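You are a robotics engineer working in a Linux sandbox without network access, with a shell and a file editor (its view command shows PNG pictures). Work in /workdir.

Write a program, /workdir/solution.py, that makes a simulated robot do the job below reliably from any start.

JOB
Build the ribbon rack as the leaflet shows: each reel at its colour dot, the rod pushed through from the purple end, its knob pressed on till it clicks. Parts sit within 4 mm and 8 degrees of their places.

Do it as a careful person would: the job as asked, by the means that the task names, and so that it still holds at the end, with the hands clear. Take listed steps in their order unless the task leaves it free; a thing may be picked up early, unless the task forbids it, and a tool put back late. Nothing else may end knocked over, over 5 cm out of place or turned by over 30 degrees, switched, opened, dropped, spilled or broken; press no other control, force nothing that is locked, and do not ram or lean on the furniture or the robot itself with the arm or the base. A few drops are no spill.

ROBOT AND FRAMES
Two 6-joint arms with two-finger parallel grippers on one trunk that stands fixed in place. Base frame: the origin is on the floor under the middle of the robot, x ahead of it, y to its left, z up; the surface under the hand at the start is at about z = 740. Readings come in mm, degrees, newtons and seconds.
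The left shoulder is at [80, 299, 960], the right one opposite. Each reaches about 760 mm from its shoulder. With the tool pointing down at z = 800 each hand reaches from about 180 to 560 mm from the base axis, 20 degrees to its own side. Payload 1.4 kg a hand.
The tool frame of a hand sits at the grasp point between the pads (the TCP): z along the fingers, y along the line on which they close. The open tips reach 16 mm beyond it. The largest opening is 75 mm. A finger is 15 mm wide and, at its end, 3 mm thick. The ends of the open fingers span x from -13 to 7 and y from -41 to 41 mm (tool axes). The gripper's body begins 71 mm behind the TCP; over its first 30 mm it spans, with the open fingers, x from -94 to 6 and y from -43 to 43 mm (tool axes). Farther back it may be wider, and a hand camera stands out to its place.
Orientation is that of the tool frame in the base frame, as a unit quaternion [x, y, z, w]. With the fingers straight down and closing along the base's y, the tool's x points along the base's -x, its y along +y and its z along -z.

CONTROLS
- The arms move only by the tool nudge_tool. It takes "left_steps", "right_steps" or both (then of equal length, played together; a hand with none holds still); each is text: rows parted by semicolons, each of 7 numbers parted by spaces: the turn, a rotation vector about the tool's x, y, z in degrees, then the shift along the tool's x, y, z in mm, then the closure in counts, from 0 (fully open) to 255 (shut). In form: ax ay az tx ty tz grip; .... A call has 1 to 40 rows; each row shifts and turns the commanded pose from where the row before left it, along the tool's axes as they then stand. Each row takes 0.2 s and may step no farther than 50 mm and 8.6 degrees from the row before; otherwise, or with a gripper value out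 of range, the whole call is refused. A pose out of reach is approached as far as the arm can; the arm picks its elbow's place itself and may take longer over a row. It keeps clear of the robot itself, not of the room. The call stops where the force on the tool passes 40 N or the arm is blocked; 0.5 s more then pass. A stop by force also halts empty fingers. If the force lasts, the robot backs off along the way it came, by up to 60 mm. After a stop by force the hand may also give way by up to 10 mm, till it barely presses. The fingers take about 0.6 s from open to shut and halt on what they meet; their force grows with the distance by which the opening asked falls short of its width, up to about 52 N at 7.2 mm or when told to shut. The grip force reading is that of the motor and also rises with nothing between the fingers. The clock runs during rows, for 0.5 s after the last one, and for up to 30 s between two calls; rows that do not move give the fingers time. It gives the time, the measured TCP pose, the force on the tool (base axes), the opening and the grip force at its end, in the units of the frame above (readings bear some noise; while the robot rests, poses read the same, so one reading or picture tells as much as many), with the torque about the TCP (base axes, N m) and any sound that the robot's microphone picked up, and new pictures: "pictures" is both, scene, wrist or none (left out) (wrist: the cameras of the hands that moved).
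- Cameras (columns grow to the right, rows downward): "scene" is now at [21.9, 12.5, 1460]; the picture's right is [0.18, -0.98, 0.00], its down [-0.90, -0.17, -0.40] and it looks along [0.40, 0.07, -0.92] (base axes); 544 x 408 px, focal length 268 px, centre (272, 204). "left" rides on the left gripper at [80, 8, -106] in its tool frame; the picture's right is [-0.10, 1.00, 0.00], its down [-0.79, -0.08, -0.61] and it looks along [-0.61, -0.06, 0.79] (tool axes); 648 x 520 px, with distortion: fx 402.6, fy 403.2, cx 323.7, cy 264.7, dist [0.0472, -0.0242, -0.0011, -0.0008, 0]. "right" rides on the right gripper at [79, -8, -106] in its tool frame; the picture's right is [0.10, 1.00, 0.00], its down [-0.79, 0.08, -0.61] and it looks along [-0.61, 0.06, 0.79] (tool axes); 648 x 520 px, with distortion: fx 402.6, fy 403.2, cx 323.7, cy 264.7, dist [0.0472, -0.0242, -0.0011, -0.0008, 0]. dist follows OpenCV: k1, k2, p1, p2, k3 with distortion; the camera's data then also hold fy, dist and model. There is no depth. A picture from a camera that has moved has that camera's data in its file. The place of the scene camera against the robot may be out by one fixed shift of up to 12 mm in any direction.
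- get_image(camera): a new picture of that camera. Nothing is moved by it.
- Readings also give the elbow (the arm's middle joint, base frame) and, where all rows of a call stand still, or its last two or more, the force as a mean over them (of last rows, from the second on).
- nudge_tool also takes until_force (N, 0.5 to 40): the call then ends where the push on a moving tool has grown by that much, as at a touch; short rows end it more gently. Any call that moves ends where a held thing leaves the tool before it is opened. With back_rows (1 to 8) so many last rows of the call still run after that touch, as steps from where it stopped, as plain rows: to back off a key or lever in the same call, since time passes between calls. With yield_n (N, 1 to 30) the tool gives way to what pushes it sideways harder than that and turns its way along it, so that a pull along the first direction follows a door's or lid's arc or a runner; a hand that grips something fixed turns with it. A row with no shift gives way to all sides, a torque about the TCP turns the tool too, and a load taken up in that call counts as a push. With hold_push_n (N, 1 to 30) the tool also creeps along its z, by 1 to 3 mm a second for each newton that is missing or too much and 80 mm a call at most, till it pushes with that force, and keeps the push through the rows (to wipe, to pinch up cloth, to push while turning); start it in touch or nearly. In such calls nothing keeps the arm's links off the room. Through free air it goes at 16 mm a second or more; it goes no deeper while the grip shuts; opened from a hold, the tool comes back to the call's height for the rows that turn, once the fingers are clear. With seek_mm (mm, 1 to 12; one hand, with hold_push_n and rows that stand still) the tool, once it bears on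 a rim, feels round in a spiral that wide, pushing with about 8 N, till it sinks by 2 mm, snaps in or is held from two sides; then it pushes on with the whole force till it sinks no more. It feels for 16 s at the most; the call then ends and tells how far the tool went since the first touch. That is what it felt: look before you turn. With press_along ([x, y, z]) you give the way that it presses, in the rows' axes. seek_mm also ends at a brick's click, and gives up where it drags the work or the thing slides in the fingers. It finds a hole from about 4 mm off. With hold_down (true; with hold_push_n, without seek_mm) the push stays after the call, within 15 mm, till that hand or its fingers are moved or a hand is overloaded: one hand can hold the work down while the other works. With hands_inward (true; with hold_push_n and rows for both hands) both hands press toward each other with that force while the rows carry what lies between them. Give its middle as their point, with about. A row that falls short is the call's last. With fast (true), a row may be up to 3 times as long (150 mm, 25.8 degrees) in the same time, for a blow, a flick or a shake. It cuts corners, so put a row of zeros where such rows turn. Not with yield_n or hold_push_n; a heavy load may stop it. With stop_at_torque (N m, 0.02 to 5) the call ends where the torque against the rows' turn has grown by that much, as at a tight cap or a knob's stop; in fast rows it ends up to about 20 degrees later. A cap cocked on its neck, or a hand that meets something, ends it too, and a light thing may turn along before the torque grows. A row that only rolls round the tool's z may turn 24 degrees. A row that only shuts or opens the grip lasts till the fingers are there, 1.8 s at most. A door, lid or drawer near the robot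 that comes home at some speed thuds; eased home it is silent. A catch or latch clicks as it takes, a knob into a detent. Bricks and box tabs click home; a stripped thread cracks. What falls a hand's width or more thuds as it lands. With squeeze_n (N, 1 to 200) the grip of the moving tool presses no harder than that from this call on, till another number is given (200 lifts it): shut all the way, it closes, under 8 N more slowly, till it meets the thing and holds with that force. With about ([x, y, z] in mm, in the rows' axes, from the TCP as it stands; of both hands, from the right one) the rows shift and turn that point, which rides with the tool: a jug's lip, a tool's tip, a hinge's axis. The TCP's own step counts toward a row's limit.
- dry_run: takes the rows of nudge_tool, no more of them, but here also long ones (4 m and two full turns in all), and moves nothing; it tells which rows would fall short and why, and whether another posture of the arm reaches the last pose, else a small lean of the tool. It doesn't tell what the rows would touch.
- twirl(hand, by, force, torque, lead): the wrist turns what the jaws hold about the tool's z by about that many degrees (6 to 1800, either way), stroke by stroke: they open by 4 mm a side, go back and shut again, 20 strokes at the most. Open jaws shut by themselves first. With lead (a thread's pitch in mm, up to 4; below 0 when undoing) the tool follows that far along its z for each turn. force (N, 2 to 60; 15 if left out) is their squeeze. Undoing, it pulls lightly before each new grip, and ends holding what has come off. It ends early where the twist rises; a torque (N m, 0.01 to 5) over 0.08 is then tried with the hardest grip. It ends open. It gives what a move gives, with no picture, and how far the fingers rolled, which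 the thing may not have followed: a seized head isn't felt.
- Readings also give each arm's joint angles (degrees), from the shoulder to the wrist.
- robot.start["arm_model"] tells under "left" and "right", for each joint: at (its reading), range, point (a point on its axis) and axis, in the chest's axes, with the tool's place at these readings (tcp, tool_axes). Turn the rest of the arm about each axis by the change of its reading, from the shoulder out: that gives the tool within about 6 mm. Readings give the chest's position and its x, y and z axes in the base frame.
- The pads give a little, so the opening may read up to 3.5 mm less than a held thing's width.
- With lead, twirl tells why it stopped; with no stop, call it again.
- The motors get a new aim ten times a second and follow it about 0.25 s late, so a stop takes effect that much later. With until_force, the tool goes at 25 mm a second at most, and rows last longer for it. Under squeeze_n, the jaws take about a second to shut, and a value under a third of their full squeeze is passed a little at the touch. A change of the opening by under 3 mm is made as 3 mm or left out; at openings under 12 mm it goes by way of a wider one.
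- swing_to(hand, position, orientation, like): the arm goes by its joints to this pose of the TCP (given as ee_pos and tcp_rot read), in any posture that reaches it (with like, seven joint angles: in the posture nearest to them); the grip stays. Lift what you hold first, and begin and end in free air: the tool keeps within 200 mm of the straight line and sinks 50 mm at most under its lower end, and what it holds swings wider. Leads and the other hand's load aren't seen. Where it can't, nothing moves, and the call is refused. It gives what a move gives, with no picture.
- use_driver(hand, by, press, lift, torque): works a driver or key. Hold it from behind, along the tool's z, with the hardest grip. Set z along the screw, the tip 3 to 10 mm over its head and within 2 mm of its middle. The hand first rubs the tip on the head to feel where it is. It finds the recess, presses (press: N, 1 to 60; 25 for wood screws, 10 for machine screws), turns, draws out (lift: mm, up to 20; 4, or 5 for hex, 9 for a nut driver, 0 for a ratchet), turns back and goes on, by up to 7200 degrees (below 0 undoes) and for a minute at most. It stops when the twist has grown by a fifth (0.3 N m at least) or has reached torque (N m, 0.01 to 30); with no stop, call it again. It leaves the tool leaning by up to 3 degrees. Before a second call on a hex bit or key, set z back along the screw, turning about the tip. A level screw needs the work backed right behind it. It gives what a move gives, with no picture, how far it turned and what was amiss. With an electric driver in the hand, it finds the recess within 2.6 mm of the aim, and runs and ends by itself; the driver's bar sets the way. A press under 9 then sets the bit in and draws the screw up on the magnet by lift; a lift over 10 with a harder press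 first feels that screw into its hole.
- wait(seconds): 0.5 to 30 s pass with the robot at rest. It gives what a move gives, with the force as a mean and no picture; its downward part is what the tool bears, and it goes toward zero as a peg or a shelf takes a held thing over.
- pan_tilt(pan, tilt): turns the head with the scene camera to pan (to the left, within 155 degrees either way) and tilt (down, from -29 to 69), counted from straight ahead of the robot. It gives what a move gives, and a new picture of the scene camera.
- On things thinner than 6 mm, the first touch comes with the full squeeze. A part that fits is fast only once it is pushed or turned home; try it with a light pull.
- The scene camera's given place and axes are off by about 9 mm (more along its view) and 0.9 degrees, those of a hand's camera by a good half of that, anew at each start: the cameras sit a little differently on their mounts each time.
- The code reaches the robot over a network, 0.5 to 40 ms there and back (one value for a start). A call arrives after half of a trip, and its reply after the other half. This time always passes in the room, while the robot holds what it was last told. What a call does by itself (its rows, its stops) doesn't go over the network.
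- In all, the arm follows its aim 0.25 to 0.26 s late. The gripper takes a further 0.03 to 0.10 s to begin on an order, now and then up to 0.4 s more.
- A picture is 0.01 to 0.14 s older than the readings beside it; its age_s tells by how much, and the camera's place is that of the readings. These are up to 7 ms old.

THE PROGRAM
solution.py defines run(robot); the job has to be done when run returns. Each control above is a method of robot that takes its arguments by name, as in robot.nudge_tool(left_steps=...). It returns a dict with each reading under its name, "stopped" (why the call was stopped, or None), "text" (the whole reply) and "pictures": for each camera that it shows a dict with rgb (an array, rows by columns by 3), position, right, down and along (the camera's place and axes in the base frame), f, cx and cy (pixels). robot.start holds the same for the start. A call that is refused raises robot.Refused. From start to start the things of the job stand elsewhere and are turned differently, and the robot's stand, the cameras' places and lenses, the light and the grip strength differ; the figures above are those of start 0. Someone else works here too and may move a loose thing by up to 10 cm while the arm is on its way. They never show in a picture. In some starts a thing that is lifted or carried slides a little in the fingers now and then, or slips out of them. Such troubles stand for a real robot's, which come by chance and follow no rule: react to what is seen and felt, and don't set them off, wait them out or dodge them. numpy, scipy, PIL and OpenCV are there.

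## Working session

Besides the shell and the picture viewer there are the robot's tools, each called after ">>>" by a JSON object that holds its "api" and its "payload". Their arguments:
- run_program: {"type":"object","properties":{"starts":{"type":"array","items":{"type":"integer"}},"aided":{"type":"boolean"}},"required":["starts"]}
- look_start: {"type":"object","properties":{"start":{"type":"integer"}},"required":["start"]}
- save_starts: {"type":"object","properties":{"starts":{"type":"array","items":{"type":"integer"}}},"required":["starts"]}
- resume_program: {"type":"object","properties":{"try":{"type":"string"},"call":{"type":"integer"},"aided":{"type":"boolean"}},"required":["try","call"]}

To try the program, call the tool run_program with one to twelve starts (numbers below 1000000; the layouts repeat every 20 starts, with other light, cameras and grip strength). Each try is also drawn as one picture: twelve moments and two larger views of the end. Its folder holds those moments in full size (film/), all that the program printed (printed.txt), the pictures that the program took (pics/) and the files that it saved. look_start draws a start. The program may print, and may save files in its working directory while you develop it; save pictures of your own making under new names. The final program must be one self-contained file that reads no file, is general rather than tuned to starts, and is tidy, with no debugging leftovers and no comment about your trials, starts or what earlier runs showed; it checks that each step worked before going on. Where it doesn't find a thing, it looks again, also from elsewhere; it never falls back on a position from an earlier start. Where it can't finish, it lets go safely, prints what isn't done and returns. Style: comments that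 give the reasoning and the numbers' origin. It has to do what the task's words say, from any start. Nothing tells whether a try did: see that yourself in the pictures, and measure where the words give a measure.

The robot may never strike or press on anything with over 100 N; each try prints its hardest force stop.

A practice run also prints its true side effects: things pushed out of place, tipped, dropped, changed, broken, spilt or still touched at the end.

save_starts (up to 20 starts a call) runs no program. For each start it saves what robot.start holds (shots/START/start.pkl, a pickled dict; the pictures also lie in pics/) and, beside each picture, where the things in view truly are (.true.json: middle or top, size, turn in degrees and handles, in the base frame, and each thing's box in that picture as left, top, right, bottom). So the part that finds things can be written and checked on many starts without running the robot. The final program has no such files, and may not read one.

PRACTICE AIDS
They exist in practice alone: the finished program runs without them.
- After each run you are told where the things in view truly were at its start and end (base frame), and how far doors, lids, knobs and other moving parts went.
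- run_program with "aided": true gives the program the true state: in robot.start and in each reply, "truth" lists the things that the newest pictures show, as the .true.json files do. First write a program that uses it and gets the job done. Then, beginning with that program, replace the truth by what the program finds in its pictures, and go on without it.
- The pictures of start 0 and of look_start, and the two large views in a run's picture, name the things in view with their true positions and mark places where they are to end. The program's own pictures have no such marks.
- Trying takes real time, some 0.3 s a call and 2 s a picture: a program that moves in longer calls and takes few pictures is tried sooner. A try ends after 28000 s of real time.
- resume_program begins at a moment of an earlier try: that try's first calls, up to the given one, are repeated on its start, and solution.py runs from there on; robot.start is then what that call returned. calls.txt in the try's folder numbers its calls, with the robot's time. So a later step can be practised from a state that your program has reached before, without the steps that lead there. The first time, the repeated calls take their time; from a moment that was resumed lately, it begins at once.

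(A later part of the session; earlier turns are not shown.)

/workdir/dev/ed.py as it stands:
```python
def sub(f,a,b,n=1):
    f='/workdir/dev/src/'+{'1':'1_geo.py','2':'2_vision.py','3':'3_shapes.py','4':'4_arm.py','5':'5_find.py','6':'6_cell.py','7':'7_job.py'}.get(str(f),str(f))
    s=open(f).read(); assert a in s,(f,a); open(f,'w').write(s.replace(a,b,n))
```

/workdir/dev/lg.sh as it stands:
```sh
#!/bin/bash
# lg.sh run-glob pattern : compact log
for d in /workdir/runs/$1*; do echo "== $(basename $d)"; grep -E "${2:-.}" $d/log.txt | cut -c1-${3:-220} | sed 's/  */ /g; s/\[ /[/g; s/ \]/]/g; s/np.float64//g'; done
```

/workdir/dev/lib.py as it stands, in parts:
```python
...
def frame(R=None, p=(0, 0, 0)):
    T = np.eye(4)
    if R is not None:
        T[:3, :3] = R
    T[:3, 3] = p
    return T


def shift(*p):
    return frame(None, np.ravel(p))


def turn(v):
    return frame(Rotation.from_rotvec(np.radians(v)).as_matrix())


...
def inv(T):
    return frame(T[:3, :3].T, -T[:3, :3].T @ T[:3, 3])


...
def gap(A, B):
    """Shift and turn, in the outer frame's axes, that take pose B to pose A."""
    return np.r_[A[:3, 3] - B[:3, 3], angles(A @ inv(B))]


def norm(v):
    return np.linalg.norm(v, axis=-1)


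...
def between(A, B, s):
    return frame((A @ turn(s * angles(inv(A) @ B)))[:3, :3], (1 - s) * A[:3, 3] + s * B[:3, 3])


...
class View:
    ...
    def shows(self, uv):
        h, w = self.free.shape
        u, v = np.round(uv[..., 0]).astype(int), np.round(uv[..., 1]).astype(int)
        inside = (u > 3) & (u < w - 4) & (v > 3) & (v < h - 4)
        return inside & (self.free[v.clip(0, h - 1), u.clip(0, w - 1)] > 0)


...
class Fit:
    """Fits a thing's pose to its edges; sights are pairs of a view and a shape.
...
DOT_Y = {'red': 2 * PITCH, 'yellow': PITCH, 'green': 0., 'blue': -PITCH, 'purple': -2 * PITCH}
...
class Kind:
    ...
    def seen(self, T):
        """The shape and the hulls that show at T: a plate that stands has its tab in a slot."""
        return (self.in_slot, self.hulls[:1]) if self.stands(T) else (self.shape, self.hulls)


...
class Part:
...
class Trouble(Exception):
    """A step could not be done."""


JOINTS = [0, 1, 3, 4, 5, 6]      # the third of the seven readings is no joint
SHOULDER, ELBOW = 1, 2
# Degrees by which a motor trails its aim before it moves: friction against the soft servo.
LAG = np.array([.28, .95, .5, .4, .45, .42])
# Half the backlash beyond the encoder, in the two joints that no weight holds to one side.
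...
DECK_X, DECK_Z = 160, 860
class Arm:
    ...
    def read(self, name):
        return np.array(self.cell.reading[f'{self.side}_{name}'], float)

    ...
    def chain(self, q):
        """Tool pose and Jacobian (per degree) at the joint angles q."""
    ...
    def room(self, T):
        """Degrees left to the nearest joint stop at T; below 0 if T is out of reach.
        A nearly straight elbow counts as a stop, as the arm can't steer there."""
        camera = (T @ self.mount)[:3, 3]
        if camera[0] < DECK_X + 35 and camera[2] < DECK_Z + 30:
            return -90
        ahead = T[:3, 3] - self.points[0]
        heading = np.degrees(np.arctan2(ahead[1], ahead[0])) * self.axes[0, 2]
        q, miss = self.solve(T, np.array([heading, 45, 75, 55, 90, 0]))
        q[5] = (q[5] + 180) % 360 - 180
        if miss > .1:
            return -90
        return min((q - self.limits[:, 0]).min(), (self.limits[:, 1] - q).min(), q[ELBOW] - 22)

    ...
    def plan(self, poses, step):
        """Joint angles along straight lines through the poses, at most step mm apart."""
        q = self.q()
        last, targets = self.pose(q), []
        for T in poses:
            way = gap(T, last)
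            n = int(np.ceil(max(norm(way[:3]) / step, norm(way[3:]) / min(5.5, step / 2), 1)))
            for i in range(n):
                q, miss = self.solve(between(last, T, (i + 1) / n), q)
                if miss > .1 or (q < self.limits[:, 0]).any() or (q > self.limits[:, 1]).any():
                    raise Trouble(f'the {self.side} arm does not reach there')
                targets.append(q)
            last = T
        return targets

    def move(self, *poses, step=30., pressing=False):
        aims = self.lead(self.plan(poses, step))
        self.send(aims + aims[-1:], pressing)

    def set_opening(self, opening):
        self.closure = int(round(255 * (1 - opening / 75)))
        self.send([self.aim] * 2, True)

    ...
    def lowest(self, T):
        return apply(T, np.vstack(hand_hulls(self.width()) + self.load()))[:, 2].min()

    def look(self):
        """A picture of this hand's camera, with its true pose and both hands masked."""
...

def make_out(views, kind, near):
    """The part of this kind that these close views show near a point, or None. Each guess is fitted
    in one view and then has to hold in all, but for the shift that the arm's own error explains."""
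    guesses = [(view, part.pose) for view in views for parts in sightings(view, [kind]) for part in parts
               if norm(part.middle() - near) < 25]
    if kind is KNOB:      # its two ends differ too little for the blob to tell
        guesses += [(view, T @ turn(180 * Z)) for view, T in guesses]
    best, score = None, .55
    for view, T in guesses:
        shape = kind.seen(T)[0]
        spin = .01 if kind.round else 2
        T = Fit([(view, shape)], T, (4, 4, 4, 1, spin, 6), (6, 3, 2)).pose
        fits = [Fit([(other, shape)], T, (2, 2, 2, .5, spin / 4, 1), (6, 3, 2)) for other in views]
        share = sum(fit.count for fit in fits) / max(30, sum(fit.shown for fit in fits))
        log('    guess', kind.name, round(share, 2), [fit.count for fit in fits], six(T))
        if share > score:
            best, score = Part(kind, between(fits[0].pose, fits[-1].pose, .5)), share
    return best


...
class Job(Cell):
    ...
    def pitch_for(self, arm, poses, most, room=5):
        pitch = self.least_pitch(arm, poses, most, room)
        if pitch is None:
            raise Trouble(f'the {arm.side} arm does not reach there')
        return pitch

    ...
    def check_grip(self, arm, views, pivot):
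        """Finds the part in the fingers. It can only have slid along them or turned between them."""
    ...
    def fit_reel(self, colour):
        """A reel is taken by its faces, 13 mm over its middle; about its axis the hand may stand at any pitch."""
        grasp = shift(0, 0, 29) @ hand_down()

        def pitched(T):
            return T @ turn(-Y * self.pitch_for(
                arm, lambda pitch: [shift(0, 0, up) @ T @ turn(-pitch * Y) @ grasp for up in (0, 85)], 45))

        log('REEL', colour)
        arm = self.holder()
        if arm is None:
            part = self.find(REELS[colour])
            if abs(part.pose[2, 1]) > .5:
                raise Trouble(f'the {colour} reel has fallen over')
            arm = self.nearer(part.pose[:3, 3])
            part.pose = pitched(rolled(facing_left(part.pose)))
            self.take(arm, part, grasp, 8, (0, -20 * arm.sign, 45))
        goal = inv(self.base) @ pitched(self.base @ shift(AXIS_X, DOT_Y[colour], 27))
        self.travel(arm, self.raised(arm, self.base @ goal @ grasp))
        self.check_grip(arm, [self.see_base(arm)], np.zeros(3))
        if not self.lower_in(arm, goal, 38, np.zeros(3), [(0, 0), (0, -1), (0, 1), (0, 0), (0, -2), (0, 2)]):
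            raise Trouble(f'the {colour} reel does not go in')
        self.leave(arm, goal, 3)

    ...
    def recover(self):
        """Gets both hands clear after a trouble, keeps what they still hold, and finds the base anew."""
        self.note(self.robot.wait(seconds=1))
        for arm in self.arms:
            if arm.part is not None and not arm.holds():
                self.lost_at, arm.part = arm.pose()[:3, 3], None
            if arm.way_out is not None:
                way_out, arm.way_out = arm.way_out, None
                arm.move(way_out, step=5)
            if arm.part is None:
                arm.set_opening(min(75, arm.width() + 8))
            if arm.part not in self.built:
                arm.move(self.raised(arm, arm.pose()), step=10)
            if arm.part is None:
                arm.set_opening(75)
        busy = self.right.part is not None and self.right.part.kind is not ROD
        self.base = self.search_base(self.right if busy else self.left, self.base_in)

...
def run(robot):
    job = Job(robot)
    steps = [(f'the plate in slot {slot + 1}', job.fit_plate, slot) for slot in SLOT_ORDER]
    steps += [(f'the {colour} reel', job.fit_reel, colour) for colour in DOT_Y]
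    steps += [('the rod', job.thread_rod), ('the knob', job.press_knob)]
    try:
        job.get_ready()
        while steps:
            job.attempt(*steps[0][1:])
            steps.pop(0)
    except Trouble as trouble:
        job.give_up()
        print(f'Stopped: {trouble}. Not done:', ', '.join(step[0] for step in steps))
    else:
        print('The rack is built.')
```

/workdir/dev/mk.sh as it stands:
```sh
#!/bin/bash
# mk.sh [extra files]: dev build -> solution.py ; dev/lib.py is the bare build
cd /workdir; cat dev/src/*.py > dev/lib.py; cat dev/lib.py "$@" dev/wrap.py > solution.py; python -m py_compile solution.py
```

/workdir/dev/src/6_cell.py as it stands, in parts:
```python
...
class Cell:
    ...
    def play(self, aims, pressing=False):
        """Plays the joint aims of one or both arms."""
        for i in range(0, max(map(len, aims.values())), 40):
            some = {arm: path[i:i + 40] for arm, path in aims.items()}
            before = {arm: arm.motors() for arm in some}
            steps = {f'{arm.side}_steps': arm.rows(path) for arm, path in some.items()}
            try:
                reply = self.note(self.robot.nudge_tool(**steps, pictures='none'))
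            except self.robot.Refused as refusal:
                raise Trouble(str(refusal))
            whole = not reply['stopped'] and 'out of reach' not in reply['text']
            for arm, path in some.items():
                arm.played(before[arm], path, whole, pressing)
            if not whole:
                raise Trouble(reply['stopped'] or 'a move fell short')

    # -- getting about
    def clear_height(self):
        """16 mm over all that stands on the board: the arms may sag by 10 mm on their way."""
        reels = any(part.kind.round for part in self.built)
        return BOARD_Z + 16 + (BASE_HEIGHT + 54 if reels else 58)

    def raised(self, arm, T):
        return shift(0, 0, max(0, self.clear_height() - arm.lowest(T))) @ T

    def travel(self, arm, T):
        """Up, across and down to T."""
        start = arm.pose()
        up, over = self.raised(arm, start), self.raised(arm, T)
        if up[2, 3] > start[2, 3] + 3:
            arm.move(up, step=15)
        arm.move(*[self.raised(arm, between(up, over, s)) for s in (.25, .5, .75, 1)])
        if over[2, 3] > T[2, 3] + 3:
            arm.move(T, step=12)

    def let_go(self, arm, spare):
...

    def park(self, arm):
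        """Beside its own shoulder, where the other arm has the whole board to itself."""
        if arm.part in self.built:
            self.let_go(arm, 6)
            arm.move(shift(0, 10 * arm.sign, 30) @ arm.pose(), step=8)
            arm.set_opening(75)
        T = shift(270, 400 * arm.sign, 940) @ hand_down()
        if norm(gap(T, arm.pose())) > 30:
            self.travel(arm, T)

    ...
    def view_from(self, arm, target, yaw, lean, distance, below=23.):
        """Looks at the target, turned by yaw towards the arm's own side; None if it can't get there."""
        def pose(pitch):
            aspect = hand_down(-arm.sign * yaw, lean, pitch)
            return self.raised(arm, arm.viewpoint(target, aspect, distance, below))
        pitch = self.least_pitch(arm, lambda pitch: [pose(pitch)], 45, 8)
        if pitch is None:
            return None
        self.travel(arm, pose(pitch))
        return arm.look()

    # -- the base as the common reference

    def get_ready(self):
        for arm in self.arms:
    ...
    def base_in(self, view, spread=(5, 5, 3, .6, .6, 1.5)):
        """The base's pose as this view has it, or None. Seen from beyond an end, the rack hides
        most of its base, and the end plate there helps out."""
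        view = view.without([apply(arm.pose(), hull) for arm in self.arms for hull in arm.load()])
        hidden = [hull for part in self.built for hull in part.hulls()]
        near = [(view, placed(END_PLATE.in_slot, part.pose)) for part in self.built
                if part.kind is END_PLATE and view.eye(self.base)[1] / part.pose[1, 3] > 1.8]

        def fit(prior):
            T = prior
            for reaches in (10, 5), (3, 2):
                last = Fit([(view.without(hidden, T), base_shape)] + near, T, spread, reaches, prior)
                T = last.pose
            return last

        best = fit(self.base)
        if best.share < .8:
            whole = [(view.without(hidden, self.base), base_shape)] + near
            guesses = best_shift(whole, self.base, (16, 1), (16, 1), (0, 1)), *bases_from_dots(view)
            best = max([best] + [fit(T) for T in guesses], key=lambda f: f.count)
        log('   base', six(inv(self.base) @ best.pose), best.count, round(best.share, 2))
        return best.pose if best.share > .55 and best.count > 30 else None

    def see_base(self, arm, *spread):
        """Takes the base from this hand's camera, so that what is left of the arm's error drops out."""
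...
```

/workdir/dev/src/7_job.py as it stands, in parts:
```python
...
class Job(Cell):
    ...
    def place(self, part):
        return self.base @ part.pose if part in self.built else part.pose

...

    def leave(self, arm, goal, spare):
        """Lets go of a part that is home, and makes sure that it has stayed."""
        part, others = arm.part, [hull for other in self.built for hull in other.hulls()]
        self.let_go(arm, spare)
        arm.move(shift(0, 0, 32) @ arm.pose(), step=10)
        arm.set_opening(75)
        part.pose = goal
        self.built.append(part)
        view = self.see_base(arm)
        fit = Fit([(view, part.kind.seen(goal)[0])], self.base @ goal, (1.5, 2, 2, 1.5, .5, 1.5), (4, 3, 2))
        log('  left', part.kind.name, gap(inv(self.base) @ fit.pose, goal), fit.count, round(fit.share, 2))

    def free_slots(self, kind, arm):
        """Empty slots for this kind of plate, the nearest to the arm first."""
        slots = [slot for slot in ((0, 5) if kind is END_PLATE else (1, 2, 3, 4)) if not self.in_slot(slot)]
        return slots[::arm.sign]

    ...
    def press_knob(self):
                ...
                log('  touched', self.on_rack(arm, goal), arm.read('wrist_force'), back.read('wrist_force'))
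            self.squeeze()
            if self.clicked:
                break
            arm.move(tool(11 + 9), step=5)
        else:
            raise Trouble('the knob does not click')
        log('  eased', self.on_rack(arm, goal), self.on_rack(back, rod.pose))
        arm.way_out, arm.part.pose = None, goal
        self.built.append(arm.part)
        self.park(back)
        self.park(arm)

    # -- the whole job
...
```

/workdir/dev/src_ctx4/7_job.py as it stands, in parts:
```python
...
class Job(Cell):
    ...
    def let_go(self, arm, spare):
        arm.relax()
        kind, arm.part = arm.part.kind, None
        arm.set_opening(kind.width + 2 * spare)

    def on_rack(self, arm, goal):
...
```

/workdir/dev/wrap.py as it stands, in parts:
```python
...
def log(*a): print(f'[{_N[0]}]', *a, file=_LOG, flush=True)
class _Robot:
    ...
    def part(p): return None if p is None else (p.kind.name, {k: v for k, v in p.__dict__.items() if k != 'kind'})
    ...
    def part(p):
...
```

```bash
cd /workdir; python - <<'P'
import sys,re; sys.path.insert(0,'dev')
from ed import sub
sub(4,'''    """A step could not be done."""
''','''    """A step could not be done."""


class OutOfReach(Trouble):
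    def __init__(self, arm):
        super().__init__(f'the {arm.side} arm does not reach there')
''')
sub(4,"raise Trouble(f'the {self.side} arm does not reach there')","raise OutOfReach(self)")
sub(7,"raise Trouble(f'the {arm.side} arm does not reach there')","raise OutOfReach(arm)")
sub(4,'''        camera = (T @ self.mount)[:3, 3]
        if camera[0] < DECK_X + 35 and camera[2] < DECK_Z + 30:
            return -90
''','')
sub(4,'''        if miss > .1:
            return -90
''','''        camera = (self.chain(q)[0] @ self.mount)[:3, 3]
        on_deck = camera[0] < DECK_X + 35 and camera[2] < DECK_Z + 30
        on_shoulder = norm((camera - self.points[0])[:2]) < 95 and 930 < camera[2] < 1040
        if miss > .1 or on_deck or on_shoulder:
            return -90
''')
sub(6,'''            if not whole:
                raise Trouble(reply['stopped'] or 'a move fell short')
''','''            if not whole:
                raise Trouble(reply['stopped']) if reply['stopped'] else OutOfReach(arm)
''')
sub(6,'''    def travel(self, arm, T):
        """Up, across and down to T."""
        start = arm.pose()
        up, over = self.raised(arm, start), self.raised(arm, T)
        if up[2, 3] > start[2, 3] + 3:
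            arm.move(up, step=15)
        arm.move(*[self.raised(arm, between(up, over, s)) for s in (.25, .5, .75, 1)])
        if over[2, 3] > T[2, 3] + 3:
            arm.move(T, step=12)
''','''    def aloft(self, arm, T):
        """T at a clear height; far out, the arm gets so high only with the hand pitched forward."""
        poses = [self.raised(arm, shift(T[:3, 3]) @ turn(-pitch * Y) @ frame(T[:3, :3])) for pitch in range(0, 25, 5)]
        return next((pose for pose in poses if arm.room(pose) > 2), poses[0])

    def rise(self, arm):
        if arm.lowest(arm.pose()) < self.clear_height() - 3:
            arm.move(self.aloft(arm, arm.pose()), step=15)

    def travel(self, arm, T):
        """Up, across and down to T."""
        self.rise(arm)
        up, over = arm.pose(), self.aloft(arm, T)
        arm.move(*[self.aloft(arm, between(up, over, s)) for s in (.25, .5, .75, 1)])
        if norm(gap(over, T)) > 3:
            arm.move(T, step=12)
''')
sub(6,'''        self.travel(arm, pose(pitch))
        return arm.look()
''','''        try:
            self.travel(arm, pose(pitch))
        except OutOfReach:
            return None
        return arm.look()
''')
sub(6,'''        return best.pose if best.share > .55 and best.count > 30 else None
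''','''        # A steeply pitched camera has only the far edge and an end in view; then nearly all has to fit.
        return best.pose if best.count > 12 and best.share > (.55 if best.count > 30 else .8) else None
''')
sub(7,'''                arm.move(self.raised(arm, arm.pose()), step=10)
''','''                self.rise(arm)
''')
sub(7,'''        self.travel(arm, self.raised(arm, self.base @ goal @ grasp))
        self.check_grip(arm, [self.see_base(arm)], np.zeros(3))
''','''        self.travel(arm, self.aloft(arm, self.base @ goal @ grasp))
        self.check_grip(arm, [arm.look()], np.zeros(3))
''')
sub(7,"@ grasp for up in (0, 85)], 45))","@ grasp for up in (0, 62)], 45))")
sub(7,"job.fit_reel, colour) for colour in DOT_Y]","job.fit_reel, colour) for colour in reversed(DOT_Y)]")
sub(5,'''    for view, T in guesses:
        shape = kind.seen(T)[0]
        spin = .01 if kind.round else 2
        T = Fit([(view, shape)], T, (4, 4, 4, 1, spin, 6), (6, 3, 2)).pose
''','''    for view, rest in guesses:
        shape = kind.seen(rest)[0]
        spin = .01 if kind.round else 2
        T = Fit([(view, shape)], rest, (4, 4, 4, 1, spin, 6), (6, 3, 2)).pose
''')
sub(5,'''            best, score = Part(kind, between(fits[0].pose, fits[-1].pose, .5)), share
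''','''            poses = [at_rest(other, fit.pose, rest[2, 3]) for other, fit in zip(views, fits)]
            best, score = Part(kind, between(poses[0], poses[-1], .5)), share
''')
sub(5,'''def make_out(''','''def at_rest(view, T, z):
    """A quarter pixel of blur passes for 3 mm of distance, so the height that a part rests at is
    surer than what its size tells: within 7 mm, T is slid to z along the line of sight."""
    ray, rise = T[:3, 3] - view.pose[:3, 3], z - T[2, 3]
    return shift(ray * rise / ray[2]) @ T if abs(rise) < 7 else T


def make_out(''')
P
dev/mk.sh;  dev/lg.sh 021 "found knob|found rod|refine knob|refine rod|took knob|took rod|grip knob|stub|eased|touched" 150; dev/lg.sh 021 "  left " 130 | awk '{print $NF}' | sort -n | head -8 | tr '\n' ' '; dev/lg.sh 021 "tap " 200 | grep -c tap;  dev/lg.sh 021 "  left " 130 | grep -c left
```

```text
== 021_start24
[483] found rod [135.04 -30.08 -3.38 0.16 -0.03 0.62]
[487] refine rod [-2.03 1.85 0.33 -0.1 -0. -0.17] 127 0.99
[490] took rod 20.4 [0.12 -0.12 1.48 -0.02 -0.17 -0.1]
[518] stub [1.36 -0.79 -0.01 -0. -0. 0.] 15 0.8333333333333334
[522] stub [0.87 -0.68 -0.01 -0. 0. 0.] 13 0.7222222222222222
[527] found knob [132.72 158.46 -9.9 -0.37 -0.26 -1.34]
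[531] refine knob [-1.02 -3.58 -1.8 0.01 -0. 1.2] 43 0.93
[534] took knob 20.9 [-0.41 0.33 0.63 0.06 -0.11 -0.46]
[539] grip knob [-0.05 -0.06 1.08 0.03 0. -0.] 14 0.67 14
[552] touched [-0.39 9.59 -0.04 1.04 -0.18 -0.39] [0.5 0.5 0.] [-0.3 -1.2 -0.4]
[553] touched [0.71 6.53 -0.89 1.96 -0.58 0.02] [0.8 0.9 -0.9] [0. -1.3 0.9]
[563] eased [0.58 -0.44 -0.69 2.27 -0.25 0.4] [0.08 6.21 -0.48 -1.2 1.16 -0.31]
== 021_start29
== 021_start31
== 021_start37
[598] found rod [134.65 -31.94 -2.14 0.17 -0.13 0.1]
[602] refine rod [-0.59 -0.66 -2.53 0.06 0. -0.55] 111 0.84
[605] took rod 20.5 [-0.13 0.76 0.61 0.1 -0.14 0.19]
[648] stub [-1.54 1.31 -0. -0. 0. 0.] 3 0.1875
[651] stub [1.87 -1.28 0.01 0. -0. -0.] 14 0.875
[655] stub [0.78 1.63 -0.01 -0. -0. 0.] 10 0.625
[660] found knob [134.83 156.59 -10.88 -0.31 -0.04 -1.27]
[664] refine knob [-1.49 -3.25 -0.7 0.01 0. 0.95] 43 0.93
[679] took knob 20.9 [-0.66 -0.17 -1.62 -0.69 -0.27 -0.59]
[684] grip knob [-0.06 -0.04 1.01 -0.03 -0. 0.] 14 0.58 14
[703] touched [0.76 11.31 -0.62 -0.29 1.66 -1.04] [0.6 0.5 0.1] [0.5 0. 0.2]
[704] touched [1.18 5.23 -0.52 -0.36 1.56 -1.03] [-0.4 0.5 0.] [0.8 0.7 -0.2]
[714] eased [2.34 -3.44 -0.45 0.13 1.37 -1.01] [-0.36 5.22 -0.65 -0.96 1.01 -0.56]
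== 021_start40
== 021_start42
0.36 0.55 0.56 0.6 0.62 0.63 0.63 0.66 61
59
```

```bash
cd /workdir; python - <<'P'
import sys,re; sys.path.insert(0,'dev')
from ed import sub
f='dev/src/7_job.py'; s=open(f).read()
i=s.index('    def leave('); k=s.index('    def free_slots')
s=s[:i]+'''    def shows(self, view, part):
        """Whether a view has this part at its place on the rack."""
        base = view and self.base_in(view)
        if base is None:
            return False
        fit = Fit([(view, part.kind.seen(part.pose)[0])], base @ part.pose, (1.5, 2, 2, 1.5, .5, 1.5), (4, 3, 2))
        log('  left', part.kind.name, gap(inv(base) @ fit.pose, part.pose), fit.count, round(fit.share, 2))
        return fit.share > .3 and norm(gap(inv(base) @ fit.pose, part.pose)[:3]) < 4

    def check_built(self, arm, part):
        """A part that has been let go has to show at its place, from here or else from two other sides."""
        target = self.place(part)[:3, 3]
        if not (self.shows(arm.look(), part)
                or any(self.shows(self.view_from(arm, target, yaw, 10, 260), part) for yaw in (0, 50))):
            self.built.remove(part)
            self.lost_at = target
            raise Trouble(f'the {part.kind.name} has not stayed in its place')

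    def leave(self, arm, goal, spare):
        part, part.pose = arm.part, goal
        self.built.append(part)
        self.let_go(arm, spare)
        arm.move(shift(0, 0, 32) @ arm.pose(), step=10)
        arm.set_opening(75)
        self.check_built(arm, part)

'''+s[k:]
s=s.replace('''        part, part.pose = arm.part, goal
''','''        part = arm.part
        part.pose = goal
''')
s=s.replace('''        arm.way_out, arm.part.pose = None, goal
        self.built.append(arm.part)
        self.park(back)
        self.park(arm)
''','''        knob = arm.part
        arm.way_out, knob.pose = None, goal
        self.built.append(knob)
        self.park(back)
        self.step_back(arm)
        self.check_built(arm, knob)
        self.park(arm)
''')
open(f,'w').write(s)
sub(6,'''    def park(self, arm):
        """Beside its own shoulder, where the other arm has the whole board to itself."""
        if arm.part in self.built:
            self.let_go(arm, 6)
            arm.move(shift(0, 10 * arm.sign, 30) @ arm.pose(), step=8)
            arm.set_opening(75)
''','''    def step_back(self, arm):
        """Lets go of the rod's head or the knob, and draws off from that end of the rack."""
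        self.let_go(arm, 6)
        arm.move(shift(0, 10 * arm.sign, 30) @ arm.pose(), step=8)
        arm.set_opening(75)

    def park(self, arm):
        """Beside its own shoulder, where the other arm has the whole board to itself."""
        if arm.part in self.built:
            self.step_back(arm)
''')
P
dev/mk.sh
```

```text
(no output)
```

>>> {"api": "run_program", "payload": {"starts": [42,40,31,29,52,43,44,45], "aided": true}}

```text
start 42: the program ran to its end; ended at 1342 s after 937 calls; force stops 0; side effects: none; picture: runs/022_start42/film.png
truly, at the start (base frame, mm): rack divider middle [428.0, -120.0, 777.0], turned -90.0 degrees; end plate middle [428.0, -170.0, 777.0], turned -90.0 degrees; rack divider middle [428.0, -220.0, 777.0], turned -90.0 degrees; rack divider middle [528.0, -120.0, 777.0], turned -90.0 degrees; rack divider middle [528.0, -170.0, 777.0], turned -90.0 degrees; end plate middle [528.0, -220.0, 777.0], turned -90.0 degrees; ribbon reel middle [438.0, 315.0, 776.0], turned 179.0 degrees; ribbon reel middle [543.0, 315.0, 776.0], turned 178.0 degrees; ribbon reel middle [438.0, 365.0, 776.0], turned 179.0 degrees; ribbon reel middle [543.0, 365.0, 776.0], turned 178.0 degrees; ribbon reel middle [438.0, 265.0, 776.0], turned 178.0 degrees; rack rod middle [643.0, 57.0, 766.0], turned 0.0 degrees
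truly, at the end (base frame, mm): end plate middle [473.0, 283.0, 760.0], turned 180.0 degrees; rack divider middle [518.0, 209.0, 793.0], turned -70.0 degrees; rack divider middle [529.0, 178.0, 788.0], turned -69.0 degrees; ribbon reel middle [512.0, 227.0, 802.0], turned 18.0 degrees; ribbon reel middle [523.0, 192.0, 801.0], turned 20.0 degrees; ribbon reel middle [533.0, 159.0, 799.0], turned 23.0 degrees; ribbon reel middle [544.0, 131.0, 798.0], turned 22.0 degrees; ribbon reel middle [554.0, 103.0, 798.0], turned 19.0 degrees; rack rod middle [535.0, 155.0, 803.0], turned 6.0 degrees; end knob middle [501.0, 274.0, 759.0], turned -18.0 degrees; rack base middle [533.0, 162.0, 761.0], turned -69.0 degrees; ribbon project board middle [522.0, 73.0, 753.0], turned -90.0 degrees; leaflet middle [858.0, 93.0, 873.0], turned -76.0 degrees
The right hand could not be cleared: row 1 steps farther than a row can; nothing moved.
Stopped: row 1 steps farther than a row can; nothing moved. Not done: the knob

start 40: the program ran to its end; ended at 211 s after 118 calls; force stops 0; side effects: none; picture: runs/022_start40/film.png
truly, at the start (base frame, mm): rack divider middle [228.0, -170.0, 777.0], turned -90.0 degrees; end plate middle [228.0, -220.0, 777.0], turned -90.0 degrees; rack divider middle [228.0, -270.0, 777.0], turned -90.0 degrees; rack divider middle [328.0, -170.0, 777.0], turned -90.0 degrees; rack divider middle [328.0, -220.0, 777.0], turned -90.0 degrees; end plate middle [328.0, -270.0, 777.0], turned -90.0 degrees; ribbon reel middle [238.0, 265.0, 776.0], turned 179.0 degrees; ribbon reel middle [343.0, 265.0, 776.0], turned 178.0 degrees; ribbon reel middle [238.0, 315.0, 776.0], turned 179.0 degrees; ribbon reel middle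 [343.0, 315.0, 776.0], turned 178.0 degrees; ribbon reel middle [238.0, 215.0, 776.0], turned 178.0 degrees; rack rod middle [443.0, 7.0, 766.0], turned 0.0 degrees; end knob middle [443.0, 193.0, 759.0], turned -93.0 degrees; rack base middle [309.0, 35.0, 761.0], turned -90.0 degrees; ribbon project board middle [323.0, 20.0, 753.0], turned -90.0 degrees; leaflet middle [614.0, 42.0, 873.0], turned -92.0 degrees
truly, at the end (base frame, mm): rack divider middle [228.0, -170.0, 777.0], turned -90.0 degrees; end plate middle [228.0, -220.0, 777.0], turned -90.0 degrees; rack divider middle [228.0, -270.0, 777.0], turned -90.0 degrees; rack divider middle [328.0, -170.0, 777.0], turned -90.0 degrees; rack divider middle [328.0, -220.0, 777.0], turned -90.0 degrees; end plate middle [328.0, -270.0, 777.0], turned -90.0 degrees; ribbon reel middle [238.0, 265.0, 776.0], turned 179.0 degrees; ribbon reel middle [343.0, 265.0, 776.0], turned 178.0 degrees; ribbon reel middle [238.0, 315.0, 776.0], turned 179.0 degrees; ribbon reel middle [343.0, 315.0, 776.0], turned 178.0 degrees; ribbon reel middle [238.0, 215.0, 776.0], turned 178.0 degrees; rack rod middle [443.0, 7.0, 766.0], turned 0.0 degrees; end knob middle [443.0, 193.0, 759.0], turned -93.0 degrees; rack base middle [309.0, 35.0, 761.0], turned -90.0 degrees; ribbon project board middle [323.0, 20.0, 753.0], turned -90.0 degrees
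Stopped: the right arm does not reach there. Not done: the plate in slot 1, the plate in slot 6, the plate in slot 2, the plate in slot 3, the plate in slot 4, the plate in slot 5, the purple reel, the blue reel, the green reel, the yellow reel, the red reel, the rod, the knob

start 31: the program ran to its end; ended at 1329 s after 973 calls; force stops 0; side effects: none; picture: runs/022_start31/film.png
truly, at the start (base frame, mm): rack divider middle [428.0, -170.0, 777.0], turned -90.0 degrees; end plate middle [428.0, -220.0, 777.0], turned -90.0 degrees; rack divider middle [428.0, -270.0, 777.0], turned -90.0 degrees; rack divider middle [528.0, -170.0, 777.0], turned -90.0 degrees; rack divider middle [528.0, -220.0, 777.0], turned -90.0 degrees; end plate middle [528.0, -270.0, 777.0], turned -90.0 degrees; ribbon reel middle [438.0, 265.0, 776.0], turned 179.0 degrees; ribbon reel middle [543.0, 265.0, 776.0], turned 178.0 degrees; ribbon reel middle [438.0, 315.0, 776.0], turned 179.0 degrees; ribbon reel middle [543.0, 315.0, 776.0], turned 178.0 degrees; ribbon reel middle [438.0, 215.0, 776.0], turned 178.0 degrees; rack rod middle [643.0, 7.0, 766.0], turned 0.0 degrees; end knob middle [643.0, 193.0, 759.0], turned -93.0 degrees
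truly, at the end (base frame, mm): rack divider middle [512.0, 102.0, 780.0], turned -90.0 degrees; end plate middle [512.0, 136.0, 780.0], turned -90.0 degrees; rack divider middle [512.0, 72.0, 780.0], turned -90.0 degrees; rack divider middle [513.0, 10.0, 780.0], turned -90.0 degrees; rack divider middle [513.0, 41.0, 780.0], turned -90.0 degrees; end plate middle [512.0, -24.0, 780.0], turned -90.0 degrees; ribbon reel middle [512.0, 116.0, 794.0], turned 0.0 degrees; ribbon reel middle [512.0, 87.0, 794.0], turned 0.0 degrees; ribbon reel middle [512.0, 57.0, 794.0], turned 0.0 degrees; ribbon reel middle [512.0, 26.0, 794.0], turned 0.0 degrees; ribbon reel middle [513.0, -4.0, 794.0], turned 0.0 degrees; rack rod middle [512.0, 50.0, 793.0], turned 0.0 degrees; end knob middle [512.0, 155.0, 793.0], turned -180.0 degrees; rack base middle [508.0, 56.0, 761.0], turned -90.0 degrees
The rack is built.

start 29: the program ran to its end; ended at 659 s after 422 calls; force stops 0; side effects: none; picture: runs/022_start29/film.png
truly, at the start (base frame, mm): rack divider middle [228.0, -120.0, 777.0], turned -90.0 degrees; end plate middle [228.0, -170.0, 777.0], turned -90.0 degrees; rack divider middle [228.0, -220.0, 777.0], turned -90.0 degrees; rack divider middle [328.0, -120.0, 777.0], turned -90.0 degrees; rack divider middle [328.0, -170.0, 777.0], turned -90.0 degrees; end plate middle [328.0, -220.0, 777.0], turned -90.0 degrees; ribbon reel middle [238.0, 315.0, 776.0], turned 179.0 degrees; ribbon reel middle [343.0, 315.0, 776.0], turned 178.0 degrees; ribbon reel middle [238.0, 365.0, 776.0], turned 179.0 degrees; ribbon reel middle [343.0, 365.0, 776.0], turned 178.0 degrees; ribbon reel middle [238.0, 265.0, 776.0], turned 178.0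 degrees; rack rod middle [443.0, 57.0, 766.0], turned 0.0 degrees; end knob middle [443.0, 243.0, 759.0], turned -93.0 degrees; rack base middle [309.0, 85.0, 761.0], turned -90.0 degrees; ribbon project board middle [323.0, 70.0, 753.0], turned -90.0 degrees; leaflet middle [660.0, 109.0, 873.0], turned -86.0 degrees
truly, at the end (base frame, mm): rack divider middle [313.0, 133.0, 780.0], turned -90.0 degrees; end plate middle [312.0, 167.0, 780.0], turned -90.0 degrees; rack divider middle [228.0, -220.0, 777.0], turned -90.0 degrees; rack divider middle [313.0, 71.0, 780.0], turned -90.0 degrees; rack divider middle [312.0, 101.0, 780.0], turned -90.0 degrees; end plate middle [313.0, 6.0, 780.0], turned -90.0 degrees; ribbon reel middle [238.0, 315.0, 776.0], turned 180.0 degrees; ribbon reel middle [343.0, 315.0, 776.0], turned 180.0 degrees; ribbon reel middle [238.0, 365.0, 776.0], turned 180.0 degrees; ribbon reel middle [343.0, 365.0, 776.0], turned 180.0 degrees; ribbon reel middle [238.0, 265.0, 776.0], turned 180.0 degrees; rack rod middle [443.0, 57.0, 766.0], turned 0.0 degrees; end knob middle [443.0, 243.0, 759.0], turned -91.0 degrees; rack base middle [308.0, 86.0, 761.0], turned -90.0 degrees; ribbon project board middle [323.0, 70.0, 753.0], turned -90.0 degrees
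Stopped: the right arm does not reach there. Not done: the plate in slot 5, the purple reel, the blue reel, the green reel, the yellow reel, the red reel, the rod, the knob

start 52: the program ran to its end; ended at 1100 s after 816 calls; force stops 0; side effects: none; picture: runs/022_start52/film.png
truly, at the start (base frame, mm): rack divider middle [428.0, -120.0, 777.0], turned -90.0 degrees; end plate middle [428.0, -170.0, 777.0], turned -90.0 degrees; rack divider middle [428.0, -220.0, 777.0], turned -90.0 degrees; rack divider middle [528.0, -120.0, 777.0], turned -90.0 degrees; rack divider middle [528.0, -170.0, 777.0], turned -90.0 degrees; end plate middle [528.0, -220.0, 777.0], turned -90.0 degrees; ribbon reel middle [438.0, 315.0, 776.0], turned 179.0 degrees; ribbon reel middle [543.0, 315.0, 776.0], turned 178.0 degrees; ribbon reel middle [438.0, 365.0, 776.0], turned 179.0 degrees; ribbon reel middle [438.0, 265.0, 776.0], turned 178.0 degrees; rack rod middle [643.0, 57.0, 766.0], turned 0.0 degrees; end knob middle [643.0, 243.0, 759.0], turned -93.0 degrees; rack base middle [509.0, 85.0, 761.0], turned -90.0 degrees; ribbon project board middle [523.0, 70.0, 753.0], turned -90.0 degrees
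truly, at the end (base frame, mm): rack divider middle [513.0, 139.0, 780.0], turned -90.0 degrees; end plate middle [513.0, 173.0, 780.0], turned -89.0 degrees; rack divider middle [513.0, 108.0, 780.0], turned -90.0 degrees; rack divider middle [514.0, 77.0, 780.0], turned -90.0 degrees; rack divider middle [514.0, 46.0, 780.0], turned -90.0 degrees; end plate middle [513.0, 12.0, 780.0], turned -90.0 degrees; ribbon reel middle [512.0, 154.0, 794.0], turned 0.0 degrees; ribbon reel middle [513.0, 122.0, 794.0], turned 0.0 degrees; ribbon reel middle [513.0, 93.0, 794.0], turned 0.0 degrees; ribbon reel middle [513.0, 63.0, 794.0], turned 0.0 degrees; ribbon reel middle [513.0, 32.0, 794.0], turned 0.0 degrees; rack rod middle [513.0, 86.0, 793.0], turned 0.0 degrees; end knob middle [513.0, 190.0, 793.0], turned 0.0 degrees; rack base middle [509.0, 92.0, 761.0], turned -90.0 degrees
The rack is built.

start 43: the program ran to its end; ended at 959 s after 686 calls; force stops 0; side effects: none; picture: runs/022_start43/film.png
truly, at the start (base frame, mm): rack divider middle [378.0, -170.0, 777.0], turned -90.0 degrees; end plate middle [378.0, -220.0, 777.0], turned -90.0 degrees; rack divider middle [378.0, -270.0, 777.0], turned -90.0 degrees; rack divider middle [478.0, -170.0, 777.0], turned -90.0 degrees; rack divider middle [478.0, -220.0, 777.0], turned -90.0 degrees; end plate middle [478.0, -270.0, 777.0], turned -90.0 degrees; ribbon reel middle [388.0, 265.0, 776.0], turned 179.0 degrees; ribbon reel middle [493.0, 265.0, 776.0], turned 178.0 degrees; ribbon reel middle [388.0, 315.0, 776.0], turned 179.0 degrees; ribbon reel middle [493.0, 315.0, 776.0], turned 178.0 degrees; ribbon reel middle [388.0, 215.0, 776.0], turned 178.0 degrees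; rack rod middle [593.0, 7.0, 766.0], turned 0.0 degrees; end knob middle [593.0, 193.0, 759.0], turned -93.0 degrees; rack base middle [459.0, 35.0, 761.0], turned -90.0 degrees; ribbon project board middle [473.0, 20.0, 753.0], turned -90.0 degrees
truly, at the end (base frame, mm): rack divider middle [462.0, 84.0, 780.0], turned -90.0 degrees; end plate middle [462.0, 118.0, 780.0], turned -90.0 degrees; rack divider middle [462.0, 53.0, 780.0], turned -90.0 degrees; rack divider middle [462.0, 22.0, 780.0], turned -90.0 degrees; rack divider middle [462.0, -9.0, 780.0], turned -90.0 degrees; end plate middle [463.0, -43.0, 780.0], turned -90.0 degrees; ribbon reel middle [462.0, 98.0, 794.0], turned 0.0 degrees; ribbon reel middle [462.0, 69.0, 794.0], turned -180.0 degrees; ribbon reel middle [462.0, 37.0, 794.0], turned -180.0 degrees; ribbon reel middle [463.0, 7.0, 794.0], turned 0.0 degrees; ribbon reel middle [463.0, -23.0, 794.0], turned 0.0 degrees; rack rod middle [463.0, 32.0, 793.0], turned 0.0 degrees; end knob middle [462.0, 136.0, 793.0], turned 0.0 degrees; rack base middle [458.0, 38.0, 761.0], turned -90.0 degrees
The rack is built.

start 44: the program ran to its end; ended at 903 s after 669 calls; force stops 0; side effects: none; picture: runs/022_start44/film.png
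truly, at the start (base frame, mm): rack divider middle [328.0, -170.0, 777.0], turned -90.0 degrees; end plate middle [328.0, -220.0, 777.0], turned -90.0 degrees; rack divider middle [328.0, -270.0, 777.0], turned -90.0 degrees; rack divider middle [428.0, -220.0, 777.0], turned -90.0 degrees; end plate middle [428.0, -270.0, 777.0], turned -90.0 degrees; ribbon reel middle [338.0, 265.0, 776.0], turned 179.0 degrees; ribbon reel middle [443.0, 265.0, 776.0], turned 178.0 degrees; ribbon reel middle [338.0, 315.0, 776.0], turned 179.0 degrees; ribbon reel middle [443.0, 315.0, 776.0], turned 178.0 degrees; ribbon reel middle [338.0, 215.0, 776.0], turned 178.0 degrees; rack rod middle [543.0, 7.0, 766.0], turned 0.0 degrees; end knob middle [543.0, 193.0, 759.0], turned -93.0 degrees; rack base middle [409.0, 35.0, 761.0], turned -90.0 degrees; ribbon project board middle [423.0, 20.0, 753.0], turned -90.0 degrees; leaflet middle [741.0, 105.0, 873.0], turned -88.0 degrees
truly, at the end (base frame, mm): rack divider middle [413.0, 53.0, 780.0], turned -90.0 degrees; end plate middle [413.0, 118.0, 780.0], turned -90.0 degrees; rack divider middle [413.0, 85.0, 780.0], turned -90.0 degrees; rack divider middle [412.0, -8.0, 780.0], turned -90.0 degrees; rack divider middle [413.0, 22.0, 780.0], turned -90.0 degrees; end plate middle [413.0, -42.0, 780.0], turned -90.0 degrees; ribbon reel middle [413.0, 99.0, 794.0], turned 180.0 degrees; ribbon reel middle [413.0, 67.0, 794.0], turned 0.0 degrees; ribbon reel middle [413.0, 36.0, 794.0], turned 180.0 degrees; ribbon reel middle [413.0, 6.0, 794.0], turned 180.0 degrees; ribbon reel middle [412.0, -22.0, 794.0], turned 180.0 degrees; rack rod middle [413.0, 33.0, 793.0], turned 0.0 degrees; end knob middle [413.0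, 137.0, 793.0], turned -180.0 degrees; rack base middle [409.0, 38.0, 761.0], turned -90.0 degrees
The rack is built.

start 45: the program ran to its end; ended at 920 s after 670 calls; force stops 0; side effects: none; picture: runs/022_start45/film.png
truly, at the start (base frame, mm): rack divider middle [328.0, -120.0, 777.0], turned -90.0 degrees; end plate middle [328.0, -170.0, 777.0], turned -90.0 degrees; rack divider middle [328.0, -220.0, 777.0], turned -90.0 degrees; rack divider middle [428.0, -120.0, 777.0], turned -90.0 degrees; rack divider middle [428.0, -170.0, 777.0], turned -90.0 degrees; end plate middle [428.0, -220.0, 777.0], turned -90.0 degrees; ribbon reel middle [338.0, 315.0, 776.0], turned 179.0 degrees; ribbon reel middle [443.0, 315.0, 776.0], turned 178.0 degrees; ribbon reel middle [338.0, 365.0, 776.0], turned 179.0 degrees; ribbon reel middle [443.0, 365.0, 776.0], turned 178.0 degrees; ribbon reel middle [338.0, 265.0, 776.0], turned 178.0 degrees; rack rod middle [543.0, 57.0, 766.0], turned 0.0 degrees; end knob middle [543.0, 243.0, 759.0], turned -93.0 degrees; rack base middle [409.0, 85.0, 761.0], turned -90.0 degrees; ribbon project board middle [423.0, 70.0, 753.0], turned -90.0 degrees; leaflet middle [728.0, 135.0, 873.0], turned -97.0 degrees
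truly, at the end (base frame, mm): rack divider middle [412.0, 132.0, 780.0], turned -90.0 degrees; end plate middle [413.0, 166.0, 780.0], turned -90.0 degrees; rack divider middle [412.0, 101.0, 780.0], turned -90.0 degrees; rack divider middle [412.0, 39.0, 780.0], turned -90.0 degrees; rack divider middle [412.0, 70.0, 780.0], turned -90.0 degrees; end plate middle [412.0, 5.0, 780.0], turned -90.0 degrees; ribbon reel middle [412.0, 147.0, 794.0], turned 180.0 degrees; ribbon reel middle [412.0, 116.0, 794.0], turned 180.0 degrees; ribbon reel middle [412.0, 85.0, 794.0], turned 180.0 degrees; ribbon reel middle [412.0, 56.0, 794.0], turned 180.0 degrees; ribbon reel middle [412.0, 25.0, 794.0], turned 180.0 degrees; rack rod middle [412.0, 80.0, 793.0], turned 0.0 degrees; end knob middle [413.0, 184.0, 793.0], turned 0.0 degrees; rack base middle [408.0, 85.0, 761.0], turned -90.0 degrees; ribbon project board middle [423.0, 70.0, 753.0], turned -90.0 degrees
The rack is built.
```

```bash
cd /workdir; ls; wc -l dev/src/*.py; cat dev/lg.sh
```

```text
__pycache__
dev
pics
runs
shots
solution.py
start0
   77 dev/src/1_geo.py
  210 dev/src/2_vision.py
  213 dev/src/3_shapes.py
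  286 dev/src/4_arm.py
  128 dev/src/5_find.py
  244 dev/src/6_cell.py
  538 dev/src/7_job.py
 1696 total
#!/bin/bash
# lg.sh run-glob pattern : compact log
for d in /workdir/runs/$1*; do echo "== $(basename $d)"; grep -E "${2:-.}" $d/log.txt | cut -c1-${3:-220} | sed 's/  */ /g; s/\[ /[/g; s/ \]/]/g; s/np.float64//g'; done
```

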